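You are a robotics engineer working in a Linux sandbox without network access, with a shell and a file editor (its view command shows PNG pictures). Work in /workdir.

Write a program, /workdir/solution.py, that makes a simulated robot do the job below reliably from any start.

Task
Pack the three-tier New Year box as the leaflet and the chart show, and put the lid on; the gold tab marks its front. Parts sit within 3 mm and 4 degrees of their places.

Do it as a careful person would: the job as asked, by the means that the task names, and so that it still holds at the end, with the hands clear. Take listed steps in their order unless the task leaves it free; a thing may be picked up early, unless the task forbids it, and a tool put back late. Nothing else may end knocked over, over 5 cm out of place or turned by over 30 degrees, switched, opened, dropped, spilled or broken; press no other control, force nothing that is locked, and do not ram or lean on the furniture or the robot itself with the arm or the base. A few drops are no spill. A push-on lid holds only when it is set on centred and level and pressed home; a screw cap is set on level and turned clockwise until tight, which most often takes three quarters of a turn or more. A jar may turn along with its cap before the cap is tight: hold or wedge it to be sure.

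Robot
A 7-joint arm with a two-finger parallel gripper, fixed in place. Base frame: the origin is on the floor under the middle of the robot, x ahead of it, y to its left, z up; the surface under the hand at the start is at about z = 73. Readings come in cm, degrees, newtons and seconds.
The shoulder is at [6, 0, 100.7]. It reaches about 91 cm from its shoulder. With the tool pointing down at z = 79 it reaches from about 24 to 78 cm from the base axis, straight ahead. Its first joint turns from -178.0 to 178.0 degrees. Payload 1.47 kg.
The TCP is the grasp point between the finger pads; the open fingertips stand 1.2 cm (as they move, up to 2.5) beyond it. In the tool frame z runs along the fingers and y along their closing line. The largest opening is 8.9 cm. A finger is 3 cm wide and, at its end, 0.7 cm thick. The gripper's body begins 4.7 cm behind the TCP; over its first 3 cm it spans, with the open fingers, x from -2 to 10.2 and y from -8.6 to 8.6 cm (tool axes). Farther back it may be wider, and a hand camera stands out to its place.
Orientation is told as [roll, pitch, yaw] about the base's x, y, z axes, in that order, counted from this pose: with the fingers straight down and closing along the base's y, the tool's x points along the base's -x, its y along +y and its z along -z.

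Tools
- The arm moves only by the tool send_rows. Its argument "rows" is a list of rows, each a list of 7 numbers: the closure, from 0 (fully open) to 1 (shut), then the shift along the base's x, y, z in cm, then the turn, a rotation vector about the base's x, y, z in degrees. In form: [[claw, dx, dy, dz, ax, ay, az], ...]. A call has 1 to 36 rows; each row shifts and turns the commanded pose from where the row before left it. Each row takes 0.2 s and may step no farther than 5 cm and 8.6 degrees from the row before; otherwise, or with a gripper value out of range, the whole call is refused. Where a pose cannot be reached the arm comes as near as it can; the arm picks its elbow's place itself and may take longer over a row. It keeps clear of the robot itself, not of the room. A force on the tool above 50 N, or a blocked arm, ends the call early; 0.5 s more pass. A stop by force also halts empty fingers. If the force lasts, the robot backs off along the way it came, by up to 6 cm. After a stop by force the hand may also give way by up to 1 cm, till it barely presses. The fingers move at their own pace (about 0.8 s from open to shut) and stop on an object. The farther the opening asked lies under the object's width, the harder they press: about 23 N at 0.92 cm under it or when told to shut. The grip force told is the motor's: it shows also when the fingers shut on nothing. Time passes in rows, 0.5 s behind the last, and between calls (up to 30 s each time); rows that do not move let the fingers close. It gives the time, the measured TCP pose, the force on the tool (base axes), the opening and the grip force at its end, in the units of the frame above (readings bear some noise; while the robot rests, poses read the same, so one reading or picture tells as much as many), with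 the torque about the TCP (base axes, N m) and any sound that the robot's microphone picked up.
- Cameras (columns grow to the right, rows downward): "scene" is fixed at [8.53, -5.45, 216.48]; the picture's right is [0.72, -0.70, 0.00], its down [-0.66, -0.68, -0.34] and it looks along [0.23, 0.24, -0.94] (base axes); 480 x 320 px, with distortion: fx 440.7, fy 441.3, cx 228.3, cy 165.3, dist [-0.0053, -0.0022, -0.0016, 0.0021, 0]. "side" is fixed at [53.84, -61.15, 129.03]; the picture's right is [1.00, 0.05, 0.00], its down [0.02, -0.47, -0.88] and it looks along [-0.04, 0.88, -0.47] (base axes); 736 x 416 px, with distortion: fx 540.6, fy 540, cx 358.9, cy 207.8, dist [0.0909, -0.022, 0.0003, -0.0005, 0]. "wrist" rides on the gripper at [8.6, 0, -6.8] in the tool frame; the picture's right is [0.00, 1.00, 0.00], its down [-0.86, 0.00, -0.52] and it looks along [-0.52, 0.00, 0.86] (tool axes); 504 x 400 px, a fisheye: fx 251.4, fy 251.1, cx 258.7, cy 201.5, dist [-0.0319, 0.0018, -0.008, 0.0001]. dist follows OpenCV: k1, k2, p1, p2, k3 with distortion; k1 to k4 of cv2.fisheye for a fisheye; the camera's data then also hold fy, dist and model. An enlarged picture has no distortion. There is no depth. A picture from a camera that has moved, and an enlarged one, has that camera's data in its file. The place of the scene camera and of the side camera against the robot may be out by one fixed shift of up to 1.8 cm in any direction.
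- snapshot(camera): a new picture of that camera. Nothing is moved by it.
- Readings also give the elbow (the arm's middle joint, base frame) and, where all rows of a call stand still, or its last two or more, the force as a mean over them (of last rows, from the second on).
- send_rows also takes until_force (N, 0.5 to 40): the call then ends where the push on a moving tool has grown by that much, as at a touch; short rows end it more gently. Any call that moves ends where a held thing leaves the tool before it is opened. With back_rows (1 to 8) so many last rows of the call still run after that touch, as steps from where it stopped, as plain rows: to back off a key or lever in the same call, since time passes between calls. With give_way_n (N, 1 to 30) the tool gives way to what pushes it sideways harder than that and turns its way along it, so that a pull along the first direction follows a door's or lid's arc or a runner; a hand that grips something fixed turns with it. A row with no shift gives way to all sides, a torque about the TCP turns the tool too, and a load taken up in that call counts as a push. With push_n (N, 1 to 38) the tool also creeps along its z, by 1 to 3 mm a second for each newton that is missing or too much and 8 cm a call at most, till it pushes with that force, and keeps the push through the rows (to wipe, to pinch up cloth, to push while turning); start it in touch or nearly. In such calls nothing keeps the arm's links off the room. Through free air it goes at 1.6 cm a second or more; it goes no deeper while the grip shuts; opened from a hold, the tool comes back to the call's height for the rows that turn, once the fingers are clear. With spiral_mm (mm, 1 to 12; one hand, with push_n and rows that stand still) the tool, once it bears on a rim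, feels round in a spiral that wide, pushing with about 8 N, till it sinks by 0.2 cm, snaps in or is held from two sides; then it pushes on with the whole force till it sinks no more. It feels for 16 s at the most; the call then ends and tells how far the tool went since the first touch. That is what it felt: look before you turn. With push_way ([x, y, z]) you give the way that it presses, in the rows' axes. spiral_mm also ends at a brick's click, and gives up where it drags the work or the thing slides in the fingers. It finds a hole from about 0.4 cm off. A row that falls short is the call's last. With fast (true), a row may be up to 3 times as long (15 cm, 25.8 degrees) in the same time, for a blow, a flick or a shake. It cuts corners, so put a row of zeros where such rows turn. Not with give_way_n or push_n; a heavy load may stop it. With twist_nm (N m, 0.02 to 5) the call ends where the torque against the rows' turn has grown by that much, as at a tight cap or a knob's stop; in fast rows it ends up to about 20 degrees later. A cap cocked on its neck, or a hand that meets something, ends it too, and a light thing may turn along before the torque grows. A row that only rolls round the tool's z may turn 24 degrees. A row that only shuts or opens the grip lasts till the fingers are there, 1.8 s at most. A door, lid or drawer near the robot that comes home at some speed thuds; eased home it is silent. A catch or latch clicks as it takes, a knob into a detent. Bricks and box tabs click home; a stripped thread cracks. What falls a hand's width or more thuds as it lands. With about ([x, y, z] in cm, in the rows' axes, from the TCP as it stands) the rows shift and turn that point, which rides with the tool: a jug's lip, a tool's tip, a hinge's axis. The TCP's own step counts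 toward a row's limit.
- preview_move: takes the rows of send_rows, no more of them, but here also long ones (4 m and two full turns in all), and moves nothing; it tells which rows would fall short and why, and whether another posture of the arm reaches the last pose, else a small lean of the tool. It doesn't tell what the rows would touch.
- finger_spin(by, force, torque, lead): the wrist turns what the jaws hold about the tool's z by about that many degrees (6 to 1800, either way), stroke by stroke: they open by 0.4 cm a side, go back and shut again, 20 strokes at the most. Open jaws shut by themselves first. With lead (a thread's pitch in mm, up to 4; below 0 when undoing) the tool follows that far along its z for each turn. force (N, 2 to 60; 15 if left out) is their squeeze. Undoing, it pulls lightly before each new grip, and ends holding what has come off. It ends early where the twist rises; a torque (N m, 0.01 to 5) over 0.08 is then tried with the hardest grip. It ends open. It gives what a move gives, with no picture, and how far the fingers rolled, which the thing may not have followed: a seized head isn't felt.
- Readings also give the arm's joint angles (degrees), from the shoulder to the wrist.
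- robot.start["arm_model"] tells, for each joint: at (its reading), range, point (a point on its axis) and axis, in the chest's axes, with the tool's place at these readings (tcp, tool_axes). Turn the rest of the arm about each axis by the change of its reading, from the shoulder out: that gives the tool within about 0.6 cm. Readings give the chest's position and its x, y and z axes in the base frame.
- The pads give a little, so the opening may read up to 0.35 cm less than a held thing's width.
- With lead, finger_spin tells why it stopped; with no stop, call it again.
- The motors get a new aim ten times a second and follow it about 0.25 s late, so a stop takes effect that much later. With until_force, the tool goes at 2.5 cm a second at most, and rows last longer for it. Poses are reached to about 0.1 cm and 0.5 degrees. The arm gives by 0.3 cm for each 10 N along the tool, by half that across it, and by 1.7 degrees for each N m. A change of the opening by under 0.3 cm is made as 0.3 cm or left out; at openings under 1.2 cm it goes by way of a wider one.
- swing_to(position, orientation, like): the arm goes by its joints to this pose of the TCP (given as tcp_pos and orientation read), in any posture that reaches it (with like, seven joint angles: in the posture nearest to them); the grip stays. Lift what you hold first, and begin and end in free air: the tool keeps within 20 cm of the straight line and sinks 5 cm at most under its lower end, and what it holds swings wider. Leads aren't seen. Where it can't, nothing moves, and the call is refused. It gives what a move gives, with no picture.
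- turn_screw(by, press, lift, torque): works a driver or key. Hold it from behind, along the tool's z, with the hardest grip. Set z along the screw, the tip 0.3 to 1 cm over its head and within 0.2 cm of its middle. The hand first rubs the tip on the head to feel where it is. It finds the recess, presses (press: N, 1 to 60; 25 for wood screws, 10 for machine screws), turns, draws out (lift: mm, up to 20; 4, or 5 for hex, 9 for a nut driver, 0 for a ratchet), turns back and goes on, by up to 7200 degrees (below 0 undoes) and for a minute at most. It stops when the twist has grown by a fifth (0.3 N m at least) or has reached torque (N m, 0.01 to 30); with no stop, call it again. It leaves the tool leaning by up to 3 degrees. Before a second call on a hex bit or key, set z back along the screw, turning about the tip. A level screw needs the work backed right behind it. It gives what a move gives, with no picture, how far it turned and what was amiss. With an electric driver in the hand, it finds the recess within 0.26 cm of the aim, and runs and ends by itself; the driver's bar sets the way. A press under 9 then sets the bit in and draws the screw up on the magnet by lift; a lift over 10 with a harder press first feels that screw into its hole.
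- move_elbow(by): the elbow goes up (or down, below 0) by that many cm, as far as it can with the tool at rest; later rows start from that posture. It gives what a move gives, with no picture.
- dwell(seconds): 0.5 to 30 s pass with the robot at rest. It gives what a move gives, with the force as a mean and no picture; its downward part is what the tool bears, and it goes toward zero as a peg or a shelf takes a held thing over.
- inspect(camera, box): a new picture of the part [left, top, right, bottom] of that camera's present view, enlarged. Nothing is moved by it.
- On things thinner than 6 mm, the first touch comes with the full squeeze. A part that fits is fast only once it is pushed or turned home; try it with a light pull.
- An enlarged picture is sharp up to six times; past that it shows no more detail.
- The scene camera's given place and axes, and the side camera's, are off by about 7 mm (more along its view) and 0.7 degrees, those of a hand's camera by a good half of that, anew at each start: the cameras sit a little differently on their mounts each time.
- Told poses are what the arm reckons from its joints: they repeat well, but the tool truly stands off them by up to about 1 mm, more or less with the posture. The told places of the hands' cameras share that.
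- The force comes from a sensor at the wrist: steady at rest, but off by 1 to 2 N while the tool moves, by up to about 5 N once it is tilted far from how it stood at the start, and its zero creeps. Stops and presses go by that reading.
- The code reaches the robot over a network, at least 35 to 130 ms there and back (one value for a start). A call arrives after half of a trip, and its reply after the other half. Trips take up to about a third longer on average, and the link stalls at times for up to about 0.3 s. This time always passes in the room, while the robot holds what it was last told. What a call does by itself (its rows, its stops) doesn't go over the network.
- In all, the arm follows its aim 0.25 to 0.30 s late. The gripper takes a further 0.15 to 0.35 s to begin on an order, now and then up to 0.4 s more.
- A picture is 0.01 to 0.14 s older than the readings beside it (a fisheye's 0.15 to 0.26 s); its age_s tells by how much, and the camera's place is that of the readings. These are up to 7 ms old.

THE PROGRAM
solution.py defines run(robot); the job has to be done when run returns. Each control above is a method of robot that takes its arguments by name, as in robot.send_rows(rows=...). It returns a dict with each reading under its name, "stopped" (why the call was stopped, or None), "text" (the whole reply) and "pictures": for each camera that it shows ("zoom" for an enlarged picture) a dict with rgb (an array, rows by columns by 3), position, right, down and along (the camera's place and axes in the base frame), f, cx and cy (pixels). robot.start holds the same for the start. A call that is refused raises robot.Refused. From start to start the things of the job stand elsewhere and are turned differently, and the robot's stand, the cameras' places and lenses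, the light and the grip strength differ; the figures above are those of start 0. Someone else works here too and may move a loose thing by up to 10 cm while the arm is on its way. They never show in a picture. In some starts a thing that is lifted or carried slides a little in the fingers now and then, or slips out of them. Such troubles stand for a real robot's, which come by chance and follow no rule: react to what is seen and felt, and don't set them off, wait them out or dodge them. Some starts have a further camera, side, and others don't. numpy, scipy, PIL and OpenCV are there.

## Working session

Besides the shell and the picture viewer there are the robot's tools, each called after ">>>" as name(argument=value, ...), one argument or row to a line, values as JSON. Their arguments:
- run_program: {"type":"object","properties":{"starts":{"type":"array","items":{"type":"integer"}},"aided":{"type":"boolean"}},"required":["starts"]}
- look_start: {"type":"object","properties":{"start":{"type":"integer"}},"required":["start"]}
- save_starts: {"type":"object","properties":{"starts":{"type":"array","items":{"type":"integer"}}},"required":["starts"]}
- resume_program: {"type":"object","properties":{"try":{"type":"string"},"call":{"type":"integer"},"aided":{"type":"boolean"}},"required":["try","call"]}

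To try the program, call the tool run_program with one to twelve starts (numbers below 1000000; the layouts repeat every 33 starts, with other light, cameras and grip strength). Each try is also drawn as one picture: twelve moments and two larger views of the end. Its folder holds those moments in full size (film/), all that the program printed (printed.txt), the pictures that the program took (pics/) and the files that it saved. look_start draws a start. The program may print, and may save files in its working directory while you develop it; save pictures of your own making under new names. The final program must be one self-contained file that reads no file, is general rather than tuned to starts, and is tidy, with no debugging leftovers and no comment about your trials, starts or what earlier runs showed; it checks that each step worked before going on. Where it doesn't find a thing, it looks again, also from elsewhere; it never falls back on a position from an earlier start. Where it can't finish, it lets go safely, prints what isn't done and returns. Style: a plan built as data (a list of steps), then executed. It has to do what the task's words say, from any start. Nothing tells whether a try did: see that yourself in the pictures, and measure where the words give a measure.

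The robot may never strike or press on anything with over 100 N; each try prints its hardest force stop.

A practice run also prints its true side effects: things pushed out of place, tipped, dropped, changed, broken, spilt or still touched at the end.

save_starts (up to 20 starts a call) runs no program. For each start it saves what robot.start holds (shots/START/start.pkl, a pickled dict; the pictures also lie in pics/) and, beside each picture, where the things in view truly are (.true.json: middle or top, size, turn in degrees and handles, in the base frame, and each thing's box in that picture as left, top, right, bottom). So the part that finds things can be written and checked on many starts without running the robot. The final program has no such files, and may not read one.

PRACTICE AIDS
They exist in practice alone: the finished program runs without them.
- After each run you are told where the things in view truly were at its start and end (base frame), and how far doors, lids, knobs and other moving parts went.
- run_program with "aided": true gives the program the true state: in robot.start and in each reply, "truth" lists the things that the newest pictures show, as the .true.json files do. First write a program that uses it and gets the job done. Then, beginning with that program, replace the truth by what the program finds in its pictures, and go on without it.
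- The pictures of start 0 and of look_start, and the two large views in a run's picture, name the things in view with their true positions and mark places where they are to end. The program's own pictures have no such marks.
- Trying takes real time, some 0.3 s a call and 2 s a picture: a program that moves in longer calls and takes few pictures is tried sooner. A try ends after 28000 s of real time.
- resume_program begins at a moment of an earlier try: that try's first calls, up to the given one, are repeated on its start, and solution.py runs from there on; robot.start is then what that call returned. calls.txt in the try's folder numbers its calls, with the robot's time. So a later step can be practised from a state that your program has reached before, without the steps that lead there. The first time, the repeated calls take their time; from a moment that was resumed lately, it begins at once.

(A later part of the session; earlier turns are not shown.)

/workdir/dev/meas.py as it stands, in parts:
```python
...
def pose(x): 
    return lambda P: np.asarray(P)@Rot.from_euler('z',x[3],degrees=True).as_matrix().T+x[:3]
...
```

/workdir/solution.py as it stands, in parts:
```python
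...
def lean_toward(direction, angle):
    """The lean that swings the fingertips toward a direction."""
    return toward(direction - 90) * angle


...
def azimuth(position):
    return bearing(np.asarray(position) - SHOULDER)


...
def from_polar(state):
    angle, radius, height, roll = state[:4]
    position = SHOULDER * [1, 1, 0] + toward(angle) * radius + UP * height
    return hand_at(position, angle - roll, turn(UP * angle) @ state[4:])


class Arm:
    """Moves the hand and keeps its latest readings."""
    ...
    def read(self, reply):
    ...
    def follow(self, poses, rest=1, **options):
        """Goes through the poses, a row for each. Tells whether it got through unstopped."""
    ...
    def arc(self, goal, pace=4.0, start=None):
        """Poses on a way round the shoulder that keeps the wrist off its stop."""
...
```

View /workdir/view/m.png

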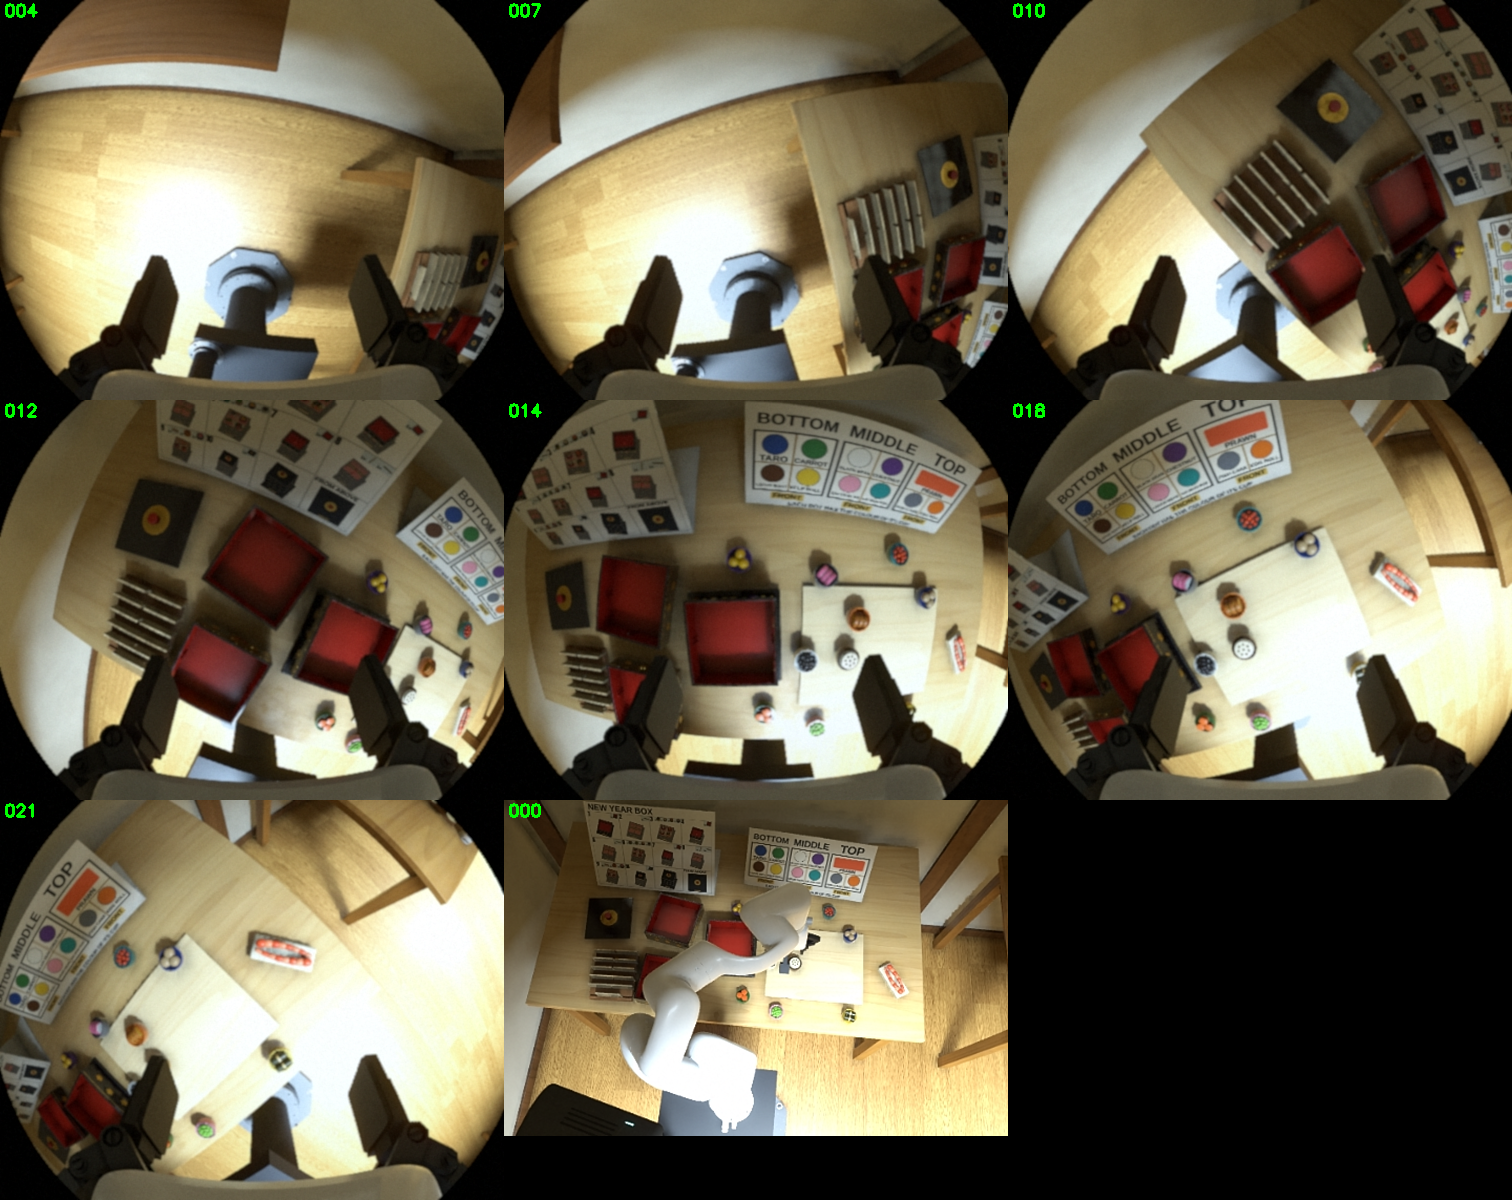

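```bash
cd /workdir; cat > dev/exp_survey.py <<'EOF'
def run(robot):
    arm = Arm(robot)
    mid = from_polar(np.r_[azimuth(arm.pose[:3, 3]), 45, 108, 0, 0, 0, 0])
    o = Rotation.from_matrix(mid[:3, :3] @ np.diag([-1.0, 1, -1])).as_euler("xyz", degrees=True)
    arm.read(robot.swing_to(position=list(map(float, mid[:3, 3])), orientation=list(map(float, o)), like=[azimuth(mid[:3, 3]), 0, 0, 105, 0, 75, 0]))
    for az in (90, 67.5, 45, 22.5, 0, -22.5, -45):
        goal = from_polar(np.r_[az, 56, 108, 0, lean_toward(0, 26)])
        arm.follow(arm.arc(goal), rest=2); print(az, arm.joints, np.round(arm.pose[:3, 3] - goal[:3, 3], 2))
        robot.snapshot(camera="wrist")
EOF
cat src/*.py dev/exp_survey.py dev/harness.py > solution.py
```

```text
(no output)
```

>>> run_program(
  starts=[0,1,2,3,4,5,6,7,8,9,10,11],
  aided=true,
)

```text
start 0: the program ran to its end; ended at 20 s after 15 calls; force stops 0; side effects: none; picture: runs/011_start0/film.png
truly, at the start (base frame, cm): footed bottom tier middle [45.3, 32.3, 76.5], turned 129.0 degrees; lacquer tier middle [24.7, 42.2, 75.9], turned -49.0 degrees; lacquer tier middle [41.5, 57.5, 75.9], turned -44.0 degrees; lacquer lid middle [28.1, 74.2, 74.6], turned -29.0 degrees; long divider middle [17.4, 59.7, 75.6], turned -49.0 degrees; long divider middle [15.2, 57.7, 75.6], turned -49.0 degrees; long divider middle [12.9, 55.7, 75.6], turned -49.0 degrees; long divider middle [10.7, 53.7, 75.6], turned -49.0 degrees; long divider middle [8.4, 51.7, 75.6], turned -49.0 degrees; short divider middle [6.0, 49.9, 75.6], turned -49.0 degrees; taro cup middle [82.1, 7.2, 75.8], turned -40.0 degrees; carrot cup middle [74.9, 15.1, 75.8], turned -50.0 degrees; lotus root cup middle [40.8, 11.1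, 74.8], turned 72.0 degrees; kelp roll cup middle [79.7, 0.5, 75.4], turned 147.0 degrees; black bean cup middle [33.3, 22.6, 74.8], turned -164.0 degrees; chestnut cup middle [71.0, 33.3, 74.8], turned 170.0 degrees
truly, at the end (base frame, cm): footed bottom tier middle [45.3, 32.3, 76.5], turned 129.0 degrees; lacquer tier middle [24.7, 42.2, 75.9], turned -49.0 degrees; lacquer tier middle [41.5, 57.5, 75.9], turned -44.0 degrees; lacquer lid middle [28.1, 74.2, 74.6], turned -29.0 degrees; long divider middle [17.4, 59.7, 75.6], turned -49.0 degrees; long divider middle [15.2, 57.7, 75.6], turned -49.0 degrees; long divider middle [12.9, 55.7, 75.6], turned -49.0 degrees; long divider middle [10.7, 53.7, 75.6], turned -49.0 degrees; long divider middle [8.4, 51.7, 75.6], turned -49.0 degrees; short divider middle [6.0, 49.9, 75.6], turned -49.0 degrees; taro cup middle [82.1, 7.2, 75.8], turned -40.0 degrees; carrot cup middle [74.9, 15.1, 75.8], turned -50.0 degrees; lotus root cup middle [40.8, 11.1, 74.8], turned 72.0 degrees; kelp roll cup middle [79.7, 0.5, 75.4], turned 147.0 degrees; black bean cup middle [33.3, 22.6, 74.8], turned -164.0 degrees; chestnut cup middle [71.0, 33.3, 74.8], turned 170.0 degrees

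start 1: the program ran to its end; ended at 21 s after 15 calls; force stops 0; side effects: none; picture: runs/011_start1/film.png
truly, at the start (base frame, cm): footed bottom tier middle [51.4, 0.7, 76.5], turned -86.0 degrees; lacquer tier middle [41.7, 20.9, 75.9], turned -80.0 degrees; lacquer tier middle [63.7, 23.5, 75.9], turned 167.0 degrees; lacquer lid middle [62.1, 49.1, 74.6], turned 116.0 degrees; long divider middle [48.9, 41.6, 75.6], turned -90.0 degrees; long divider middle [45.9, 41.6, 75.6], turned -90.0 degrees; long divider middle [42.9, 41.6, 75.6], turned -90.0 degrees; long divider middle [39.9, 41.6, 75.6], turned -90.0 degrees; long divider middle [36.9, 41.5, 75.6], turned -90.0 degrees; short divider middle [33.9, 41.7, 75.6], turned -90.0 degrees; taro cup middle [36.4, -36.7, 74.8], turned 2.0 degrees; carrot cup middle [73.3, -23.3, 74.8], turned 3.0 degrees; lotus root cup middle [52.1, -15.6, 75.8], turned 16.0 degrees; kelp roll cup middle [60.4, -43.8, 75.8], turned 40.0 degrees; black bean cup middle [34.1, -17.4, 74.8], turned 35.0 degrees; chestnut cup middle [36.5, -1.6, 74.8], turned 79.0 degrees
truly, at the end (base frame, cm): footed bottom tier middle [51.4, 0.7, 76.5], turned -86.0 degrees; lacquer tier middle [41.7, 20.9, 75.9], turned -80.0 degrees; lacquer tier middle [63.7, 23.5, 75.9], turned 167.0 degrees; lacquer lid middle [62.1, 49.1, 74.6], turned 116.0 degrees; long divider middle [48.9, 41.6, 75.6], turned -90.0 degrees; long divider middle [45.9, 41.6, 75.6], turned -90.0 degrees; long divider middle [42.9, 41.6, 75.6], turned -90.0 degrees; long divider middle [39.9, 41.6, 75.6], turned -90.0 degrees; long divider middle [36.9, 41.5, 75.6], turned -90.0 degrees; short divider middle [33.9, 41.7, 75.6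], turned -90.0 degrees; taro cup middle [36.4, -36.7, 74.8], turned 2.0 degrees; carrot cup middle [73.3, -23.3, 74.8], turned 3.0 degrees; lotus root cup middle [52.1, -15.6, 75.8], turned 16.0 degrees; kelp roll cup middle [60.4, -43.8, 75.8], turned 40.0 degrees; black bean cup middle [34.1, -17.4, 74.8], turned 35.0 degrees; chestnut cup middle [36.5, -1.6, 74.8], turned 79.0 degrees

start 2: the program ran to its end; ended at 19 s after 15 calls; force stops 0; side effects: none; picture: runs/011_start2/film.png
truly, at the start (base frame, cm): footed bottom tier middle [44.4, 39.6, 76.5], turned -45.0 degrees; lacquer tier middle [22.1, 44.8, 75.9], turned -45.0 degrees; lacquer tier middle [38.0, 59.9, 75.9], turned -44.0 degrees; lacquer lid middle [22.4, 73.7, 74.6], turned -39.0 degrees; long divider middle [14.2, 62.9, 75.6], turned -48.0 degrees; long divider middle [11.9, 60.9, 75.6], turned -48.0 degrees; long divider middle [9.7, 58.9, 75.6], turned -48.0 degrees; long divider middle [7.4, 56.9, 75.6], turned -48.0 degrees; long divider middle [5.2, 54.9, 75.6], turned -48.0 degrees; short divider middle [2.8, 53.1, 75.6], turned -48.0 degrees; taro cup middle [84.3, 24.0, 74.8], turned -25.0 degrees; carrot cup middle [62.8, 45.4, 74.8], turned 20.0 degrees; lotus root cup middle [69.6, 26.3, 75.8], turned 138.0 degrees; kelp roll cup middle [62.0, 21.3, 75.8], turned -179.0 degrees; black bean cup middle [37.9, 23.8, 74.8], turned -123.0 degrees; chestnut cup middle [45.7, 12.2, 74.8], turned -163.0 degrees
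truly, at the end (base frame, cm): footed bottom tier middle [44.4, 39.6, 76.5], turned -45.0 degrees; lacquer tier middle [22.1, 44.8, 75.9], turned -45.0 degrees; lacquer tier middle [38.0, 59.9, 75.9], turned -44.0 degrees; lacquer lid middle [22.4, 73.7, 74.6], turned -39.0 degrees; long divider middle [14.2, 62.9, 75.6], turned -48.0 degrees; long divider middle [11.9, 60.9, 75.6], turned -48.0 degrees; long divider middle [9.7, 58.9, 75.6], turned -48.0 degrees; long divider middle [7.4, 56.9, 75.6], turned -48.0 degrees; long divider middle [5.2, 54.9, 75.6], turned -48.0 degrees; short divider middle [2.8, 53.1, 75.6], turned -48.0 degrees; taro cup middle [84.3, 24.0, 74.8], turned -25.0 degrees; carrot cup middle [62.8, 45.4, 74.8], turned 20.0 degrees; lotus root cup middle [69.6, 26.3, 75.8], turned 138.0 degrees; kelp roll cup middle [62.0, 21.3, 75.8], turned -179.0 degrees; black bean cup middle [37.9, 23.8, 74.8], turned -123.0 degrees; chestnut cup middle [45.7, 12.2, 74.8], turned -163.0 degrees

start 3: the program ran to its end; ended at 22 s after 15 calls; force stops 0; side effects: none; picture: runs/011_start3/film.png
truly, at the start (base frame, cm): footed bottom tier middle [56.5, 2.2, 76.5], turned -94.0 degrees; lacquer tier middle [47.3, 21.0, 75.9], turned -90.0 degrees; lacquer tier middle [66.3, 22.1, 75.9], turned -88.0 degrees; lacquer lid middle [67.0, 41.8, 74.6], turned -97.0 degrees; long divider middle [54.4, 37.9, 75.6], turned -94.0 degrees; long divider middle [51.4, 38.1, 75.6], turned -94.0 degrees; long divider middle [48.4, 38.4, 75.6], turned -94.0 degrees; long divider middle [45.4, 38.6, 75.6], turned -94.0 degrees; long divider middle [42.4, 38.8, 75.6], turned -94.0 degrees; short divider middle [39.5, 39.2,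 75.6], turned -94.0 degrees; taro cup middle [57.6, -53.8, 74.8], turned -161.0 degrees; carrot cup middle [40.2, -9.1, 74.8], turned 60.0 degrees; lotus root cup middle [53.9, -33.2, 75.8], turned 126.0 degrees; kelp roll cup middle [68.5, -23.6, 75.8], turned 64.0 degrees; black bean cup middle [57.4, -12.3, 75.8], turned -77.0 degrees; chestnut cup middle [74.3, 10.2, 74.8], turned 92.0 degrees
truly, at the end (base frame, cm): footed bottom tier middle [56.5, 2.2, 76.5], turned -94.0 degrees; lacquer tier middle [47.3, 21.0, 75.9], turned -90.0 degrees; lacquer tier middle [66.3, 22.1, 75.9], turned -88.0 degrees; lacquer lid middle [67.0, 41.8, 74.6], turned -97.0 degrees; long divider middle [54.4, 37.9, 75.6], turned -94.0 degrees; long divider middle [51.4, 38.1, 75.6], turned -94.0 degrees; long divider middle [48.4, 38.4, 75.6], turned -94.0 degrees; long divider middle [45.4, 38.6, 75.6], turned -94.0 degrees; long divider middle [42.4, 38.8, 75.6], turned -94.0 degrees; short divider middle [39.5, 39.2, 75.6], turned -94.0 degrees; taro cup middle [57.6, -53.8, 74.8], turned -161.0 degrees; carrot cup middle [40.2, -9.1, 74.8], turned 60.0 degrees; lotus root cup middle [53.9, -33.2, 75.8], turned 126.0 degrees; kelp roll cup middle [68.5, -23.6, 75.8], turned 64.0 degrees; black bean cup middle [57.4, -12.3, 75.8], turned -77.0 degrees; chestnut cup middle [74.3, 10.2, 74.8], turned 92.0 degrees

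start 4: the program ran to its end; ended at 23 s after 15 calls; force stops 0; side effects: none; picture: runs/011_start4/film.png
truly, at the start (base frame, cm): footed bottom tier middle [55.0, 5.7, 76.5], turned -88.0 degrees; lacquer tier middle [40.9, 25.7, 75.9], turned -5.0 degrees; lacquer tier middle [62.7, 25.5, 75.9], turned -11.0 degrees; lacquer lid middle [62.9, 48.9, 74.6], turned -84.0 degrees; long divider middle [49.9, 43.4, 75.6], turned -88.0 degrees; long divider middle [46.9, 43.3, 75.6], turned -88.0 degrees; long divider middle [43.9, 43.2, 75.6], turned -88.0 degrees; long divider middle [40.9, 43.1, 75.6], turned -88.0 degrees; long divider middle [37.9, 43.0, 75.6], turned -88.0 degrees; short divider middle [34.9, 43.1, 75.6], turned -88.0 degrees; taro cup middle [63.1, -33.9, 75.8], turned -42.0 degrees; carrot cup middle [38.9, 0.0, 74.8], turned -22.0 degrees; lotus root cup middle [51.2, -16.0, 75.8], turned 82.0 degrees; kelp roll cup middle [35.3, -34.4, 74.8], turned -100.0 degrees; black bean cup middle [51.1, -7.7, 75.8], turned -6.0 degrees; chestnut cup middle [69.7, 4.6, 74.8], turned 109.0 degrees
truly, at the end (base frame, cm): footed bottom tier middle [55.0, 5.7, 76.5], turned -88.0 degrees; lacquer tier middle [40.9, 25.7, 75.9], turned -5.0 degrees; lacquer tier middle [62.7, 25.5, 75.9], turned -11.0 degrees; lacquer lid middle [62.9, 48.9, 74.6], turned -84.0 degrees; long divider middle [49.9, 43.4, 75.6], turned -88.0 degrees; long divider middle [46.9, 43.3, 75.6], turned -88.0 degrees; long divider middle [43.9, 43.2, 75.6], turned -88.0 degrees; long divider middle [40.9, 43.1, 75.6], turned -88.0 degrees; long divider middle [37.9, 43.0, 75.6], turned -88.0 degrees; short divider middle [34.9, 43.1, 75.6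], turned -88.0 degrees; taro cup middle [63.1, -33.9, 75.8], turned -42.0 degrees; carrot cup middle [38.9, 0.0, 74.8], turned -22.0 degrees; lotus root cup middle [51.2, -16.0, 75.8], turned 82.0 degrees; kelp roll cup middle [35.3, -34.4, 74.8], turned -100.0 degrees; black bean cup middle [51.1, -7.7, 75.8], turned -6.0 degrees; chestnut cup middle [69.7, 4.6, 74.8], turned 109.0 degrees

start 5: the program ran to its end; ended at 21 s after 15 calls; force stops 0; side effects: none; picture: runs/011_start5/film.png
truly, at the start (base frame, cm): footed bottom tier middle [50.9, 1.8, 76.5], turned -84.0 degrees; lacquer tier middle [42.3, 21.0, 75.9], turned -90.0 degrees; lacquer tier middle [60.7, 21.1, 75.9], turned -88.0 degrees; lacquer lid middle [60.4, 39.4, 74.6], turned -90.0 degrees; long divider middle [49.0, 39.6, 75.6], turned -84.0 degrees; long divider middle [46.0, 39.3, 75.6], turned -84.0 degrees; long divider middle [43.0, 39.0, 75.6], turned -84.0 degrees; long divider middle [40.1, 38.6, 75.6], turned -84.0 degrees; long divider middle [37.1, 38.3, 75.6], turned -84.0 degrees; short divider middle [34.1, 38.2, 75.6], turned -84.0 degrees; taro cup middle [57.9, -39.8, 75.8], turned -110.0 degrees; carrot cup middle [64.3, -15.3, 75.8], turned 78.0 degrees; lotus root cup middle [38.3, -43.6, 75.4], turned -41.0 degrees; kelp roll cup middle [70.4, -22.3, 74.8], turned 177.0 degrees; black bean cup middle [56.0, -18.3, 75.8], turned -149.0 degrees; chestnut cup middle [70.3, -1.8, 74.8], turned -176.0 degrees
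truly, at the end (base frame, cm): footed bottom tier middle [50.9, 1.8, 76.5], turned -84.0 degrees; lacquer tier middle [42.3, 21.0, 75.9], turned -90.0 degrees; lacquer tier middle [60.7, 21.1, 75.9], turned -88.0 degrees; lacquer lid middle [60.4, 39.4, 74.6], turned -90.0 degrees; long divider middle [49.0, 39.6, 75.6], turned -84.0 degrees; long divider middle [46.0, 39.3, 75.6], turned -84.0 degrees; long divider middle [43.0, 39.0, 75.6], turned -84.0 degrees; long divider middle [40.1, 38.6, 75.6], turned -84.0 degrees; long divider middle [37.1, 38.3, 75.6], turned -84.0 degrees; short divider middle [34.1, 38.2, 75.6], turned -84.0 degrees; taro cup middle [57.9, -39.8, 75.8], turned -110.0 degrees; carrot cup middle [64.3, -15.3, 75.8], turned 78.0 degrees; lotus root cup middle [38.3, -43.6, 75.4], turned -41.0 degrees; kelp roll cup middle [70.4, -22.3, 74.8], turned 177.0 degrees; black bean cup middle [56.0, -18.3, 75.8], turned -149.0 degrees; chestnut cup middle [70.3, -1.8, 74.8], turned -176.0 degrees

start 6: the program ran to its end; ended at 21 s after 15 calls; force stops 0; side effects: none; picture: runs/011_start6/film.png
truly, at the start (base frame, cm): footed bottom tier middle [41.1, 34.4, 76.5], turned -144.0 degrees; lacquer tier middle [16.7, 42.8, 75.9], turned -49.0 degrees; lacquer tier middle [31.8, 55.0, 75.9], turned -51.0 degrees; lacquer lid middle [17.6, 69.0, 74.6], turned -51.0 degrees; long divider middle [8.0, 61.5, 75.6], turned -50.0 degrees; long divider middle [5.7, 59.6, 75.6], turned -50.0 degrees; long divider middle [3.4, 57.7, 75.6], turned -50.0 degrees; long divider middle [1.1, 55.7, 75.6], turned -50.0 degrees; long divider middle [-1.1, 53.8, 75.6], turned -50.0 degrees; short divider middle [-3.6,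 52.0, 75.6], turned -50.0 degrees; taro cup middle [63.5, 5.7, 75.8], turned 21.0 degrees; carrot cup middle [57.8, 40.1, 74.8], turned -177.0 degrees; lotus root cup middle [73.8, 13.2, 75.8], turned -41.0 degrees; kelp roll cup middle [84.1, 7.2, 74.8], turned -58.0 degrees; black bean cup middle [72.2, 31.1, 74.8], turned -142.0 degrees; chestnut cup middle [50.3, 46.3, 74.8], turned -27.0 degrees
truly, at the end (base frame, cm): footed bottom tier middle [41.1, 34.4, 76.5], turned -144.0 degrees; lacquer tier middle [16.7, 42.8, 75.9], turned -49.0 degrees; lacquer tier middle [31.8, 55.0, 75.9], turned -51.0 degrees; lacquer lid middle [17.6, 69.0, 74.6], turned -51.0 degrees; long divider middle [8.0, 61.5, 75.6], turned -50.0 degrees; long divider middle [5.7, 59.6, 75.6], turned -50.0 degrees; long divider middle [3.4, 57.7, 75.6], turned -50.0 degrees; long divider middle [1.1, 55.7, 75.6], turned -50.0 degrees; long divider middle [-1.1, 53.8, 75.6], turned -50.0 degrees; short divider middle [-3.6, 52.0, 75.6], turned -50.0 degrees; taro cup middle [63.5, 5.7, 75.8], turned 21.0 degrees; carrot cup middle [57.8, 40.1, 74.8], turned -177.0 degrees; lotus root cup middle [73.8, 13.2, 75.8], turned -41.0 degrees; kelp roll cup middle [84.1, 7.2, 74.8], turned -58.0 degrees; black bean cup middle [72.2, 31.1, 74.8], turned -142.0 degrees; chestnut cup middle [50.3, 46.3, 74.8], turned -27.0 degrees

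start 7: the program ran to its end; ended at 20 s after 15 calls; force stops 0; side effects: none; picture: runs/011_start7/film.png
truly, at the start (base frame, cm): footed bottom tier middle [37.7, 15.5, 76.5], turned 105.0 degrees; lacquer tier middle [36.2, 37.8, 75.9], turned -91.0 degrees; lacquer tier middle [55.8, 36.0, 75.9], turned -90.0 degrees; lacquer lid middle [58.1, 54.8, 74.6], turned 91.0 degrees; long divider middle [45.8, 55.1, 75.6], turned -91.0 degrees; long divider middle [42.8, 55.2, 75.6], turned -91.0 degrees; long divider middle [39.8, 55.2, 75.6], turned -91.0 degrees; long divider middle [36.8, 55.3, 75.6], turned -91.0 degrees; long divider middle [33.8, 55.4, 75.6], turned -91.0 degrees; short divider middle [30.8, 55.6, 75.6], turned -91.0 degrees; taro cup middle [47.9, -39.5, 74.8], turned 83.0 degrees; carrot cup middle [61.6, -12.5, 75.4], turned -67.0 degrees; lotus root cup middle [46.1, -26.5, 75.8], turned 8.0 degrees; kelp roll cup middle [62.7, 0.9, 74.8], turned 178.0 degrees; black bean cup middle [35.7, -8.0, 75.8], turned -38.0 degrees; chestnut cup middle [57.9, 12.5, 74.8], turned 165.0 degrees
truly, at the end (base frame, cm): footed bottom tier middle [37.7, 15.5, 76.5], turned 105.0 degrees; lacquer tier middle [36.2, 37.8, 75.9], turned -91.0 degrees; lacquer tier middle [55.8, 36.0, 75.9], turned -90.0 degrees; lacquer lid middle [58.1, 54.8, 74.6], turned 91.0 degrees; long divider middle [45.8, 55.1, 75.6], turned -91.0 degrees; long divider middle [42.8, 55.2, 75.6], turned -91.0 degrees; long divider middle [39.8, 55.2, 75.6], turned -91.0 degrees; long divider middle [36.8, 55.3, 75.6], turned -91.0 degrees; long divider middle [33.8, 55.4, 75.6], turned -91.0 degrees; short divider middle [30.8, 55.6, 75.6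], turned -91.0 degrees; taro cup middle [47.9, -39.5, 74.8], turned 83.0 degrees; carrot cup middle [61.6, -12.5, 75.4], turned -67.0 degrees; lotus root cup middle [46.1, -26.5, 75.8], turned 8.0 degrees; kelp roll cup middle [62.7, 0.9, 74.8], turned 178.0 degrees; black bean cup middle [35.7, -8.0, 75.8], turned -38.0 degrees; chestnut cup middle [57.9, 12.5, 74.8], turned 165.0 degrees

start 8: the program ran to its end; ended at 19 s after 15 calls; force stops 0; side effects: none; picture: runs/011_start8/film.png
truly, at the start (base frame, cm): footed bottom tier middle [46.4, 32.2, 76.5], turned -49.0 degrees; lacquer tier middle [20.4, 36.9, 75.9], turned -49.0 degrees; lacquer tier middle [34.7, 48.7, 75.9], turned -130.0 degrees; lacquer lid middle [23.4, 67.1, 74.6], turned 37.0 degrees; long divider middle [13.1, 58.9, 75.6], turned -45.0 degrees; long divider middle [11.0, 56.8, 75.6], turned -45.0 degrees; long divider middle [8.8, 54.7, 75.6], turned -45.0 degrees; long divider middle [6.7, 52.6, 75.6], turned -45.0 degrees; long divider middle [4.6, 50.5, 75.6], turned -45.0 degrees; short divider middle [2.3, 48.5, 75.6], turned -45.0 degrees; taro cup middle [89.3, 5.0, 74.8], turned -91.0 degrees; carrot cup middle [72.1, 14.5, 75.8], turned -45.0 degrees; lotus root cup middle [29.8, 26.8, 74.8], turned 133.0 degrees; kelp roll cup middle [51.5, -2.2, 74.8], turned -178.0 degrees; black bean cup middle [51.0, 10.7, 75.8], turned 31.0 degrees; chestnut cup middle [67.4, 5.6, 75.8], turned -107.0 degrees
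truly, at the end (base frame, cm): footed bottom tier middle [46.4, 32.2, 76.5], turned -49.0 degrees; lacquer tier middle [20.4, 36.9, 75.9], turned -49.0 degrees; lacquer tier middle [34.7, 48.7, 75.9], turned -130.0 degrees; lacquer lid middle [23.4, 67.1, 74.6], turned 37.0 degrees; long divider middle [13.1, 58.9, 75.6], turned -45.0 degrees; long divider middle [11.0, 56.8, 75.6], turned -45.0 degrees; long divider middle [8.8, 54.7, 75.6], turned -45.0 degrees; long divider middle [6.7, 52.6, 75.6], turned -45.0 degrees; long divider middle [4.6, 50.5, 75.6], turned -45.0 degrees; short divider middle [2.3, 48.5, 75.6], turned -45.0 degrees; taro cup middle [89.3, 5.0, 74.8], turned -91.0 degrees; carrot cup middle [72.1, 14.5, 75.8], turned -45.0 degrees; lotus root cup middle [29.8, 26.8, 74.8], turned 133.0 degrees; kelp roll cup middle [51.5, -2.2, 74.8], turned -178.0 degrees; black bean cup middle [51.0, 10.7, 75.8], turned 31.0 degrees; chestnut cup middle [67.4, 5.6, 75.8], turned -107.0 degrees

start 9: the program ran to its end; ended at 21 s after 15 calls; force stops 0; side effects: none; picture: runs/011_start9/film.png
truly, at the start (base frame, cm): footed bottom tier middle [49.7, 0.8, 76.5], turned -175.0 degrees; lacquer tier middle [35.9, 22.6, 75.9], turned -92.0 degrees; lacquer tier middle [55.0, 21.2, 75.9], turned -88.0 degrees; lacquer lid middle [57.3, 39.2, 74.6], turned -86.0 degrees; long divider middle [43.8, 41.2, 75.6], turned -86.0 degrees; long divider middle [40.8, 41.0, 75.6], turned -86.0 degrees; long divider middle [37.8, 40.8, 75.6], turned -86.0 degrees; long divider middle [34.8, 40.6, 75.6], turned -86.0 degrees; long divider middle [31.8, 40.3, 75.6], turned -86.0 degrees; short divider middle [28.8, 40.3, 75.6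], turned -86.0 degrees; taro cup middle [29.7, -28.8, 74.8], turned -135.0 degrees; carrot cup middle [64.6, -7.6, 74.8], turned -92.0 degrees; lotus root cup middle [33.8, -2.9, 74.8], turned 34.0 degrees; kelp roll cup middle [58.6, -22.0, 75.8], turned 70.0 degrees; black bean cup middle [30.1, -12.6, 74.8], turned -8.0 degrees; chestnut cup middle [47.1, -32.8, 75.8], turned 33.0 degrees
truly, at the end (base frame, cm): footed bottom tier middle [49.7, 0.8, 76.5], turned -175.0 degrees; lacquer tier middle [35.9, 22.6, 75.9], turned -92.0 degrees; lacquer tier middle [55.0, 21.2, 75.9], turned -88.0 degrees; lacquer lid middle [57.3, 39.2, 74.6], turned -86.0 degrees; long divider middle [43.8, 41.2, 75.6], turned -86.0 degrees; long divider middle [40.8, 41.0, 75.6], turned -86.0 degrees; long divider middle [37.8, 40.8, 75.6], turned -86.0 degrees; long divider middle [34.8, 40.6, 75.6], turned -86.0 degrees; long divider middle [31.8, 40.3, 75.6], turned -86.0 degrees; short divider middle [28.8, 40.3, 75.6], turned -86.0 degrees; taro cup middle [29.7, -28.8, 74.8], turned -135.0 degrees; carrot cup middle [64.6, -7.6, 74.8], turned -92.0 degrees; lotus root cup middle [33.8, -2.9, 74.8], turned 34.0 degrees; kelp roll cup middle [58.6, -22.0, 75.8], turned 70.0 degrees; black bean cup middle [30.1, -12.6, 74.8], turned -8.0 degrees; chestnut cup middle [47.1, -32.8, 75.8], turned 33.0 degrees

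start 10: the program ran to its end; ended at 20 s after 15 calls; force stops 0; side effects: none; picture: runs/011_start10/film.png
truly, at the start (base frame, cm): footed bottom tier middle [42.0, 37.8, 76.5], turned -44.0 degrees; lacquer tier middle [21.0, 47.5, 75.9], turned -46.0 degrees; lacquer tier middle [36.8, 59.8, 75.9], turned -53.0 degrees; lacquer lid middle [23.2, 74.9, 74.6], turned -51.0 degrees; long divider middle [12.7, 64.0, 75.6], turned -42.0 degrees; long divider middle [10.6, 61.8, 75.6], turned -42.0 degrees; long divider middle [8.6, 59.6, 75.6], turned -42.0 degrees; long divider middle [6.6, 57.4, 75.6], turned -42.0 degrees; long divider middle [4.6, 55.1, 75.6], turned -42.0 degrees; short divider middle [2.4, 53.0, 75.6], turned -42.0 degrees; taro cup middle [60.3, 43.5, 74.8], turned 123.0 degrees; carrot cup middle [36.8, 21.1, 74.8], turned -89.0 degrees; lotus root cup middle [49.7, 51.8, 74.8], turned -167.0 degrees; kelp roll cup middle [83.9, 5.5, 74.8], turned -16.0 degrees; black bean cup middle [69.3, -2.7, 75.3], turned 2.0 degrees; chestnut cup middle [51.4, 4.4, 74.8], turned -178.0 degrees
truly, at the end (base frame, cm): footed bottom tier middle [42.0, 37.8, 76.5], turned -44.0 degrees; lacquer tier middle [21.0, 47.5, 75.9], turned -46.0 degrees; lacquer tier middle [36.8, 59.8, 75.9], turned -53.0 degrees; lacquer lid middle [23.2, 74.9, 74.6], turned -51.0 degrees; long divider middle [12.7, 64.0, 75.6], turned -42.0 degrees; long divider middle [10.6, 61.8, 75.6], turned -42.0 degrees; long divider middle [8.6, 59.6, 75.6], turned -42.0 degrees; long divider middle [6.6, 57.4, 75.6], turned -42.0 degrees; long divider middle [4.6, 55.1, 75.6], turned -42.0 degrees; short divider middle [2.4, 53.0, 75.6],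 turned -42.0 degrees; taro cup middle [60.3, 43.5, 74.8], turned 123.0 degrees; carrot cup middle [36.8, 21.1, 74.8], turned -89.0 degrees; lotus root cup middle [49.7, 51.8, 74.8], turned -167.0 degrees; kelp roll cup middle [83.9, 5.5, 74.8], turned -16.0 degrees; black bean cup middle [69.3, -2.7, 75.3], turned 2.0 degrees; chestnut cup middle [51.4, 4.4, 74.8], turned -178.0 degrees

start 11: the program ran to its end; ended at 23 s after 15 calls; force stops 0; side effects: none; picture: runs/011_start11/film.png
truly, at the start (base frame, cm): footed bottom tier middle [48.7, 38.0, 76.5], turned -133.0 degrees; lacquer tier middle [25.9, 32.5, 75.9], turned 132.0 degrees; lacquer tier middle [36.3, 56.0, 75.9], turned -37.0 degrees; lacquer lid middle [20.5, 74.6, 74.6], turned 134.0 degrees; long divider middle [11.5, 62.9, 75.6], turned -36.0 degrees; long divider middle [9.7, 60.4, 75.6], turned -36.0 degrees; long divider middle [8.0, 58.0, 75.6], turned -36.0 degrees; long divider middle [6.2, 55.6, 75.6], turned -36.0 degrees; long divider middle [4.4, 53.2, 75.6], turned -36.0 degrees; short divider middle [2.5, 50.9, 75.6], turned -36.0 degrees; taro cup middle [75.6, -9.7, 74.8], turned 41.0 degrees; carrot cup middle [48.6, 8.5, 75.8], turned 117.0 degrees; lotus root cup middle [73.1, 12.2, 75.8], turned -86.0 degrees; kelp roll cup middle [71.4, 3.5, 75.8], turned -133.0 degrees; black bean cup middle [43.2, 4.1, 74.8], turned 130.0 degrees; chestnut cup middle [38.6, 24.4, 74.8], turned 8.0 degrees
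truly, at the end (base frame, cm): footed bottom tier middle [48.7, 38.0, 76.5], turned -133.0 degrees; lacquer tier middle [25.9, 32.5, 75.9], turned 132.0 degrees; lacquer tier middle [36.3, 56.0, 75.9], turned -37.0 degrees; lacquer lid middle [20.5, 74.6, 74.6], turned 134.0 degrees; long divider middle [11.5, 62.9, 75.6], turned -36.0 degrees; long divider middle [9.7, 60.4, 75.6], turned -36.0 degrees; long divider middle [8.0, 58.0, 75.6], turned -36.0 degrees; long divider middle [6.2, 55.6, 75.6], turned -36.0 degrees; long divider middle [4.4, 53.2, 75.6], turned -36.0 degrees; short divider middle [2.5, 50.9, 75.6], turned -36.0 degrees; taro cup middle [75.6, -9.7, 74.8], turned 41.0 degrees; carrot cup middle [48.6, 8.5, 75.8], turned 117.0 degrees; lotus root cup middle [73.1, 12.2, 75.8], turned -86.0 degrees; kelp roll cup middle [71.4, 3.5, 75.8], turned -133.0 degrees; black bean cup middle [43.2, 4.1, 74.8], turned 130.0 degrees; chestnut cup middle [38.6, 24.4, 74.8], turned 8.0 degrees
```

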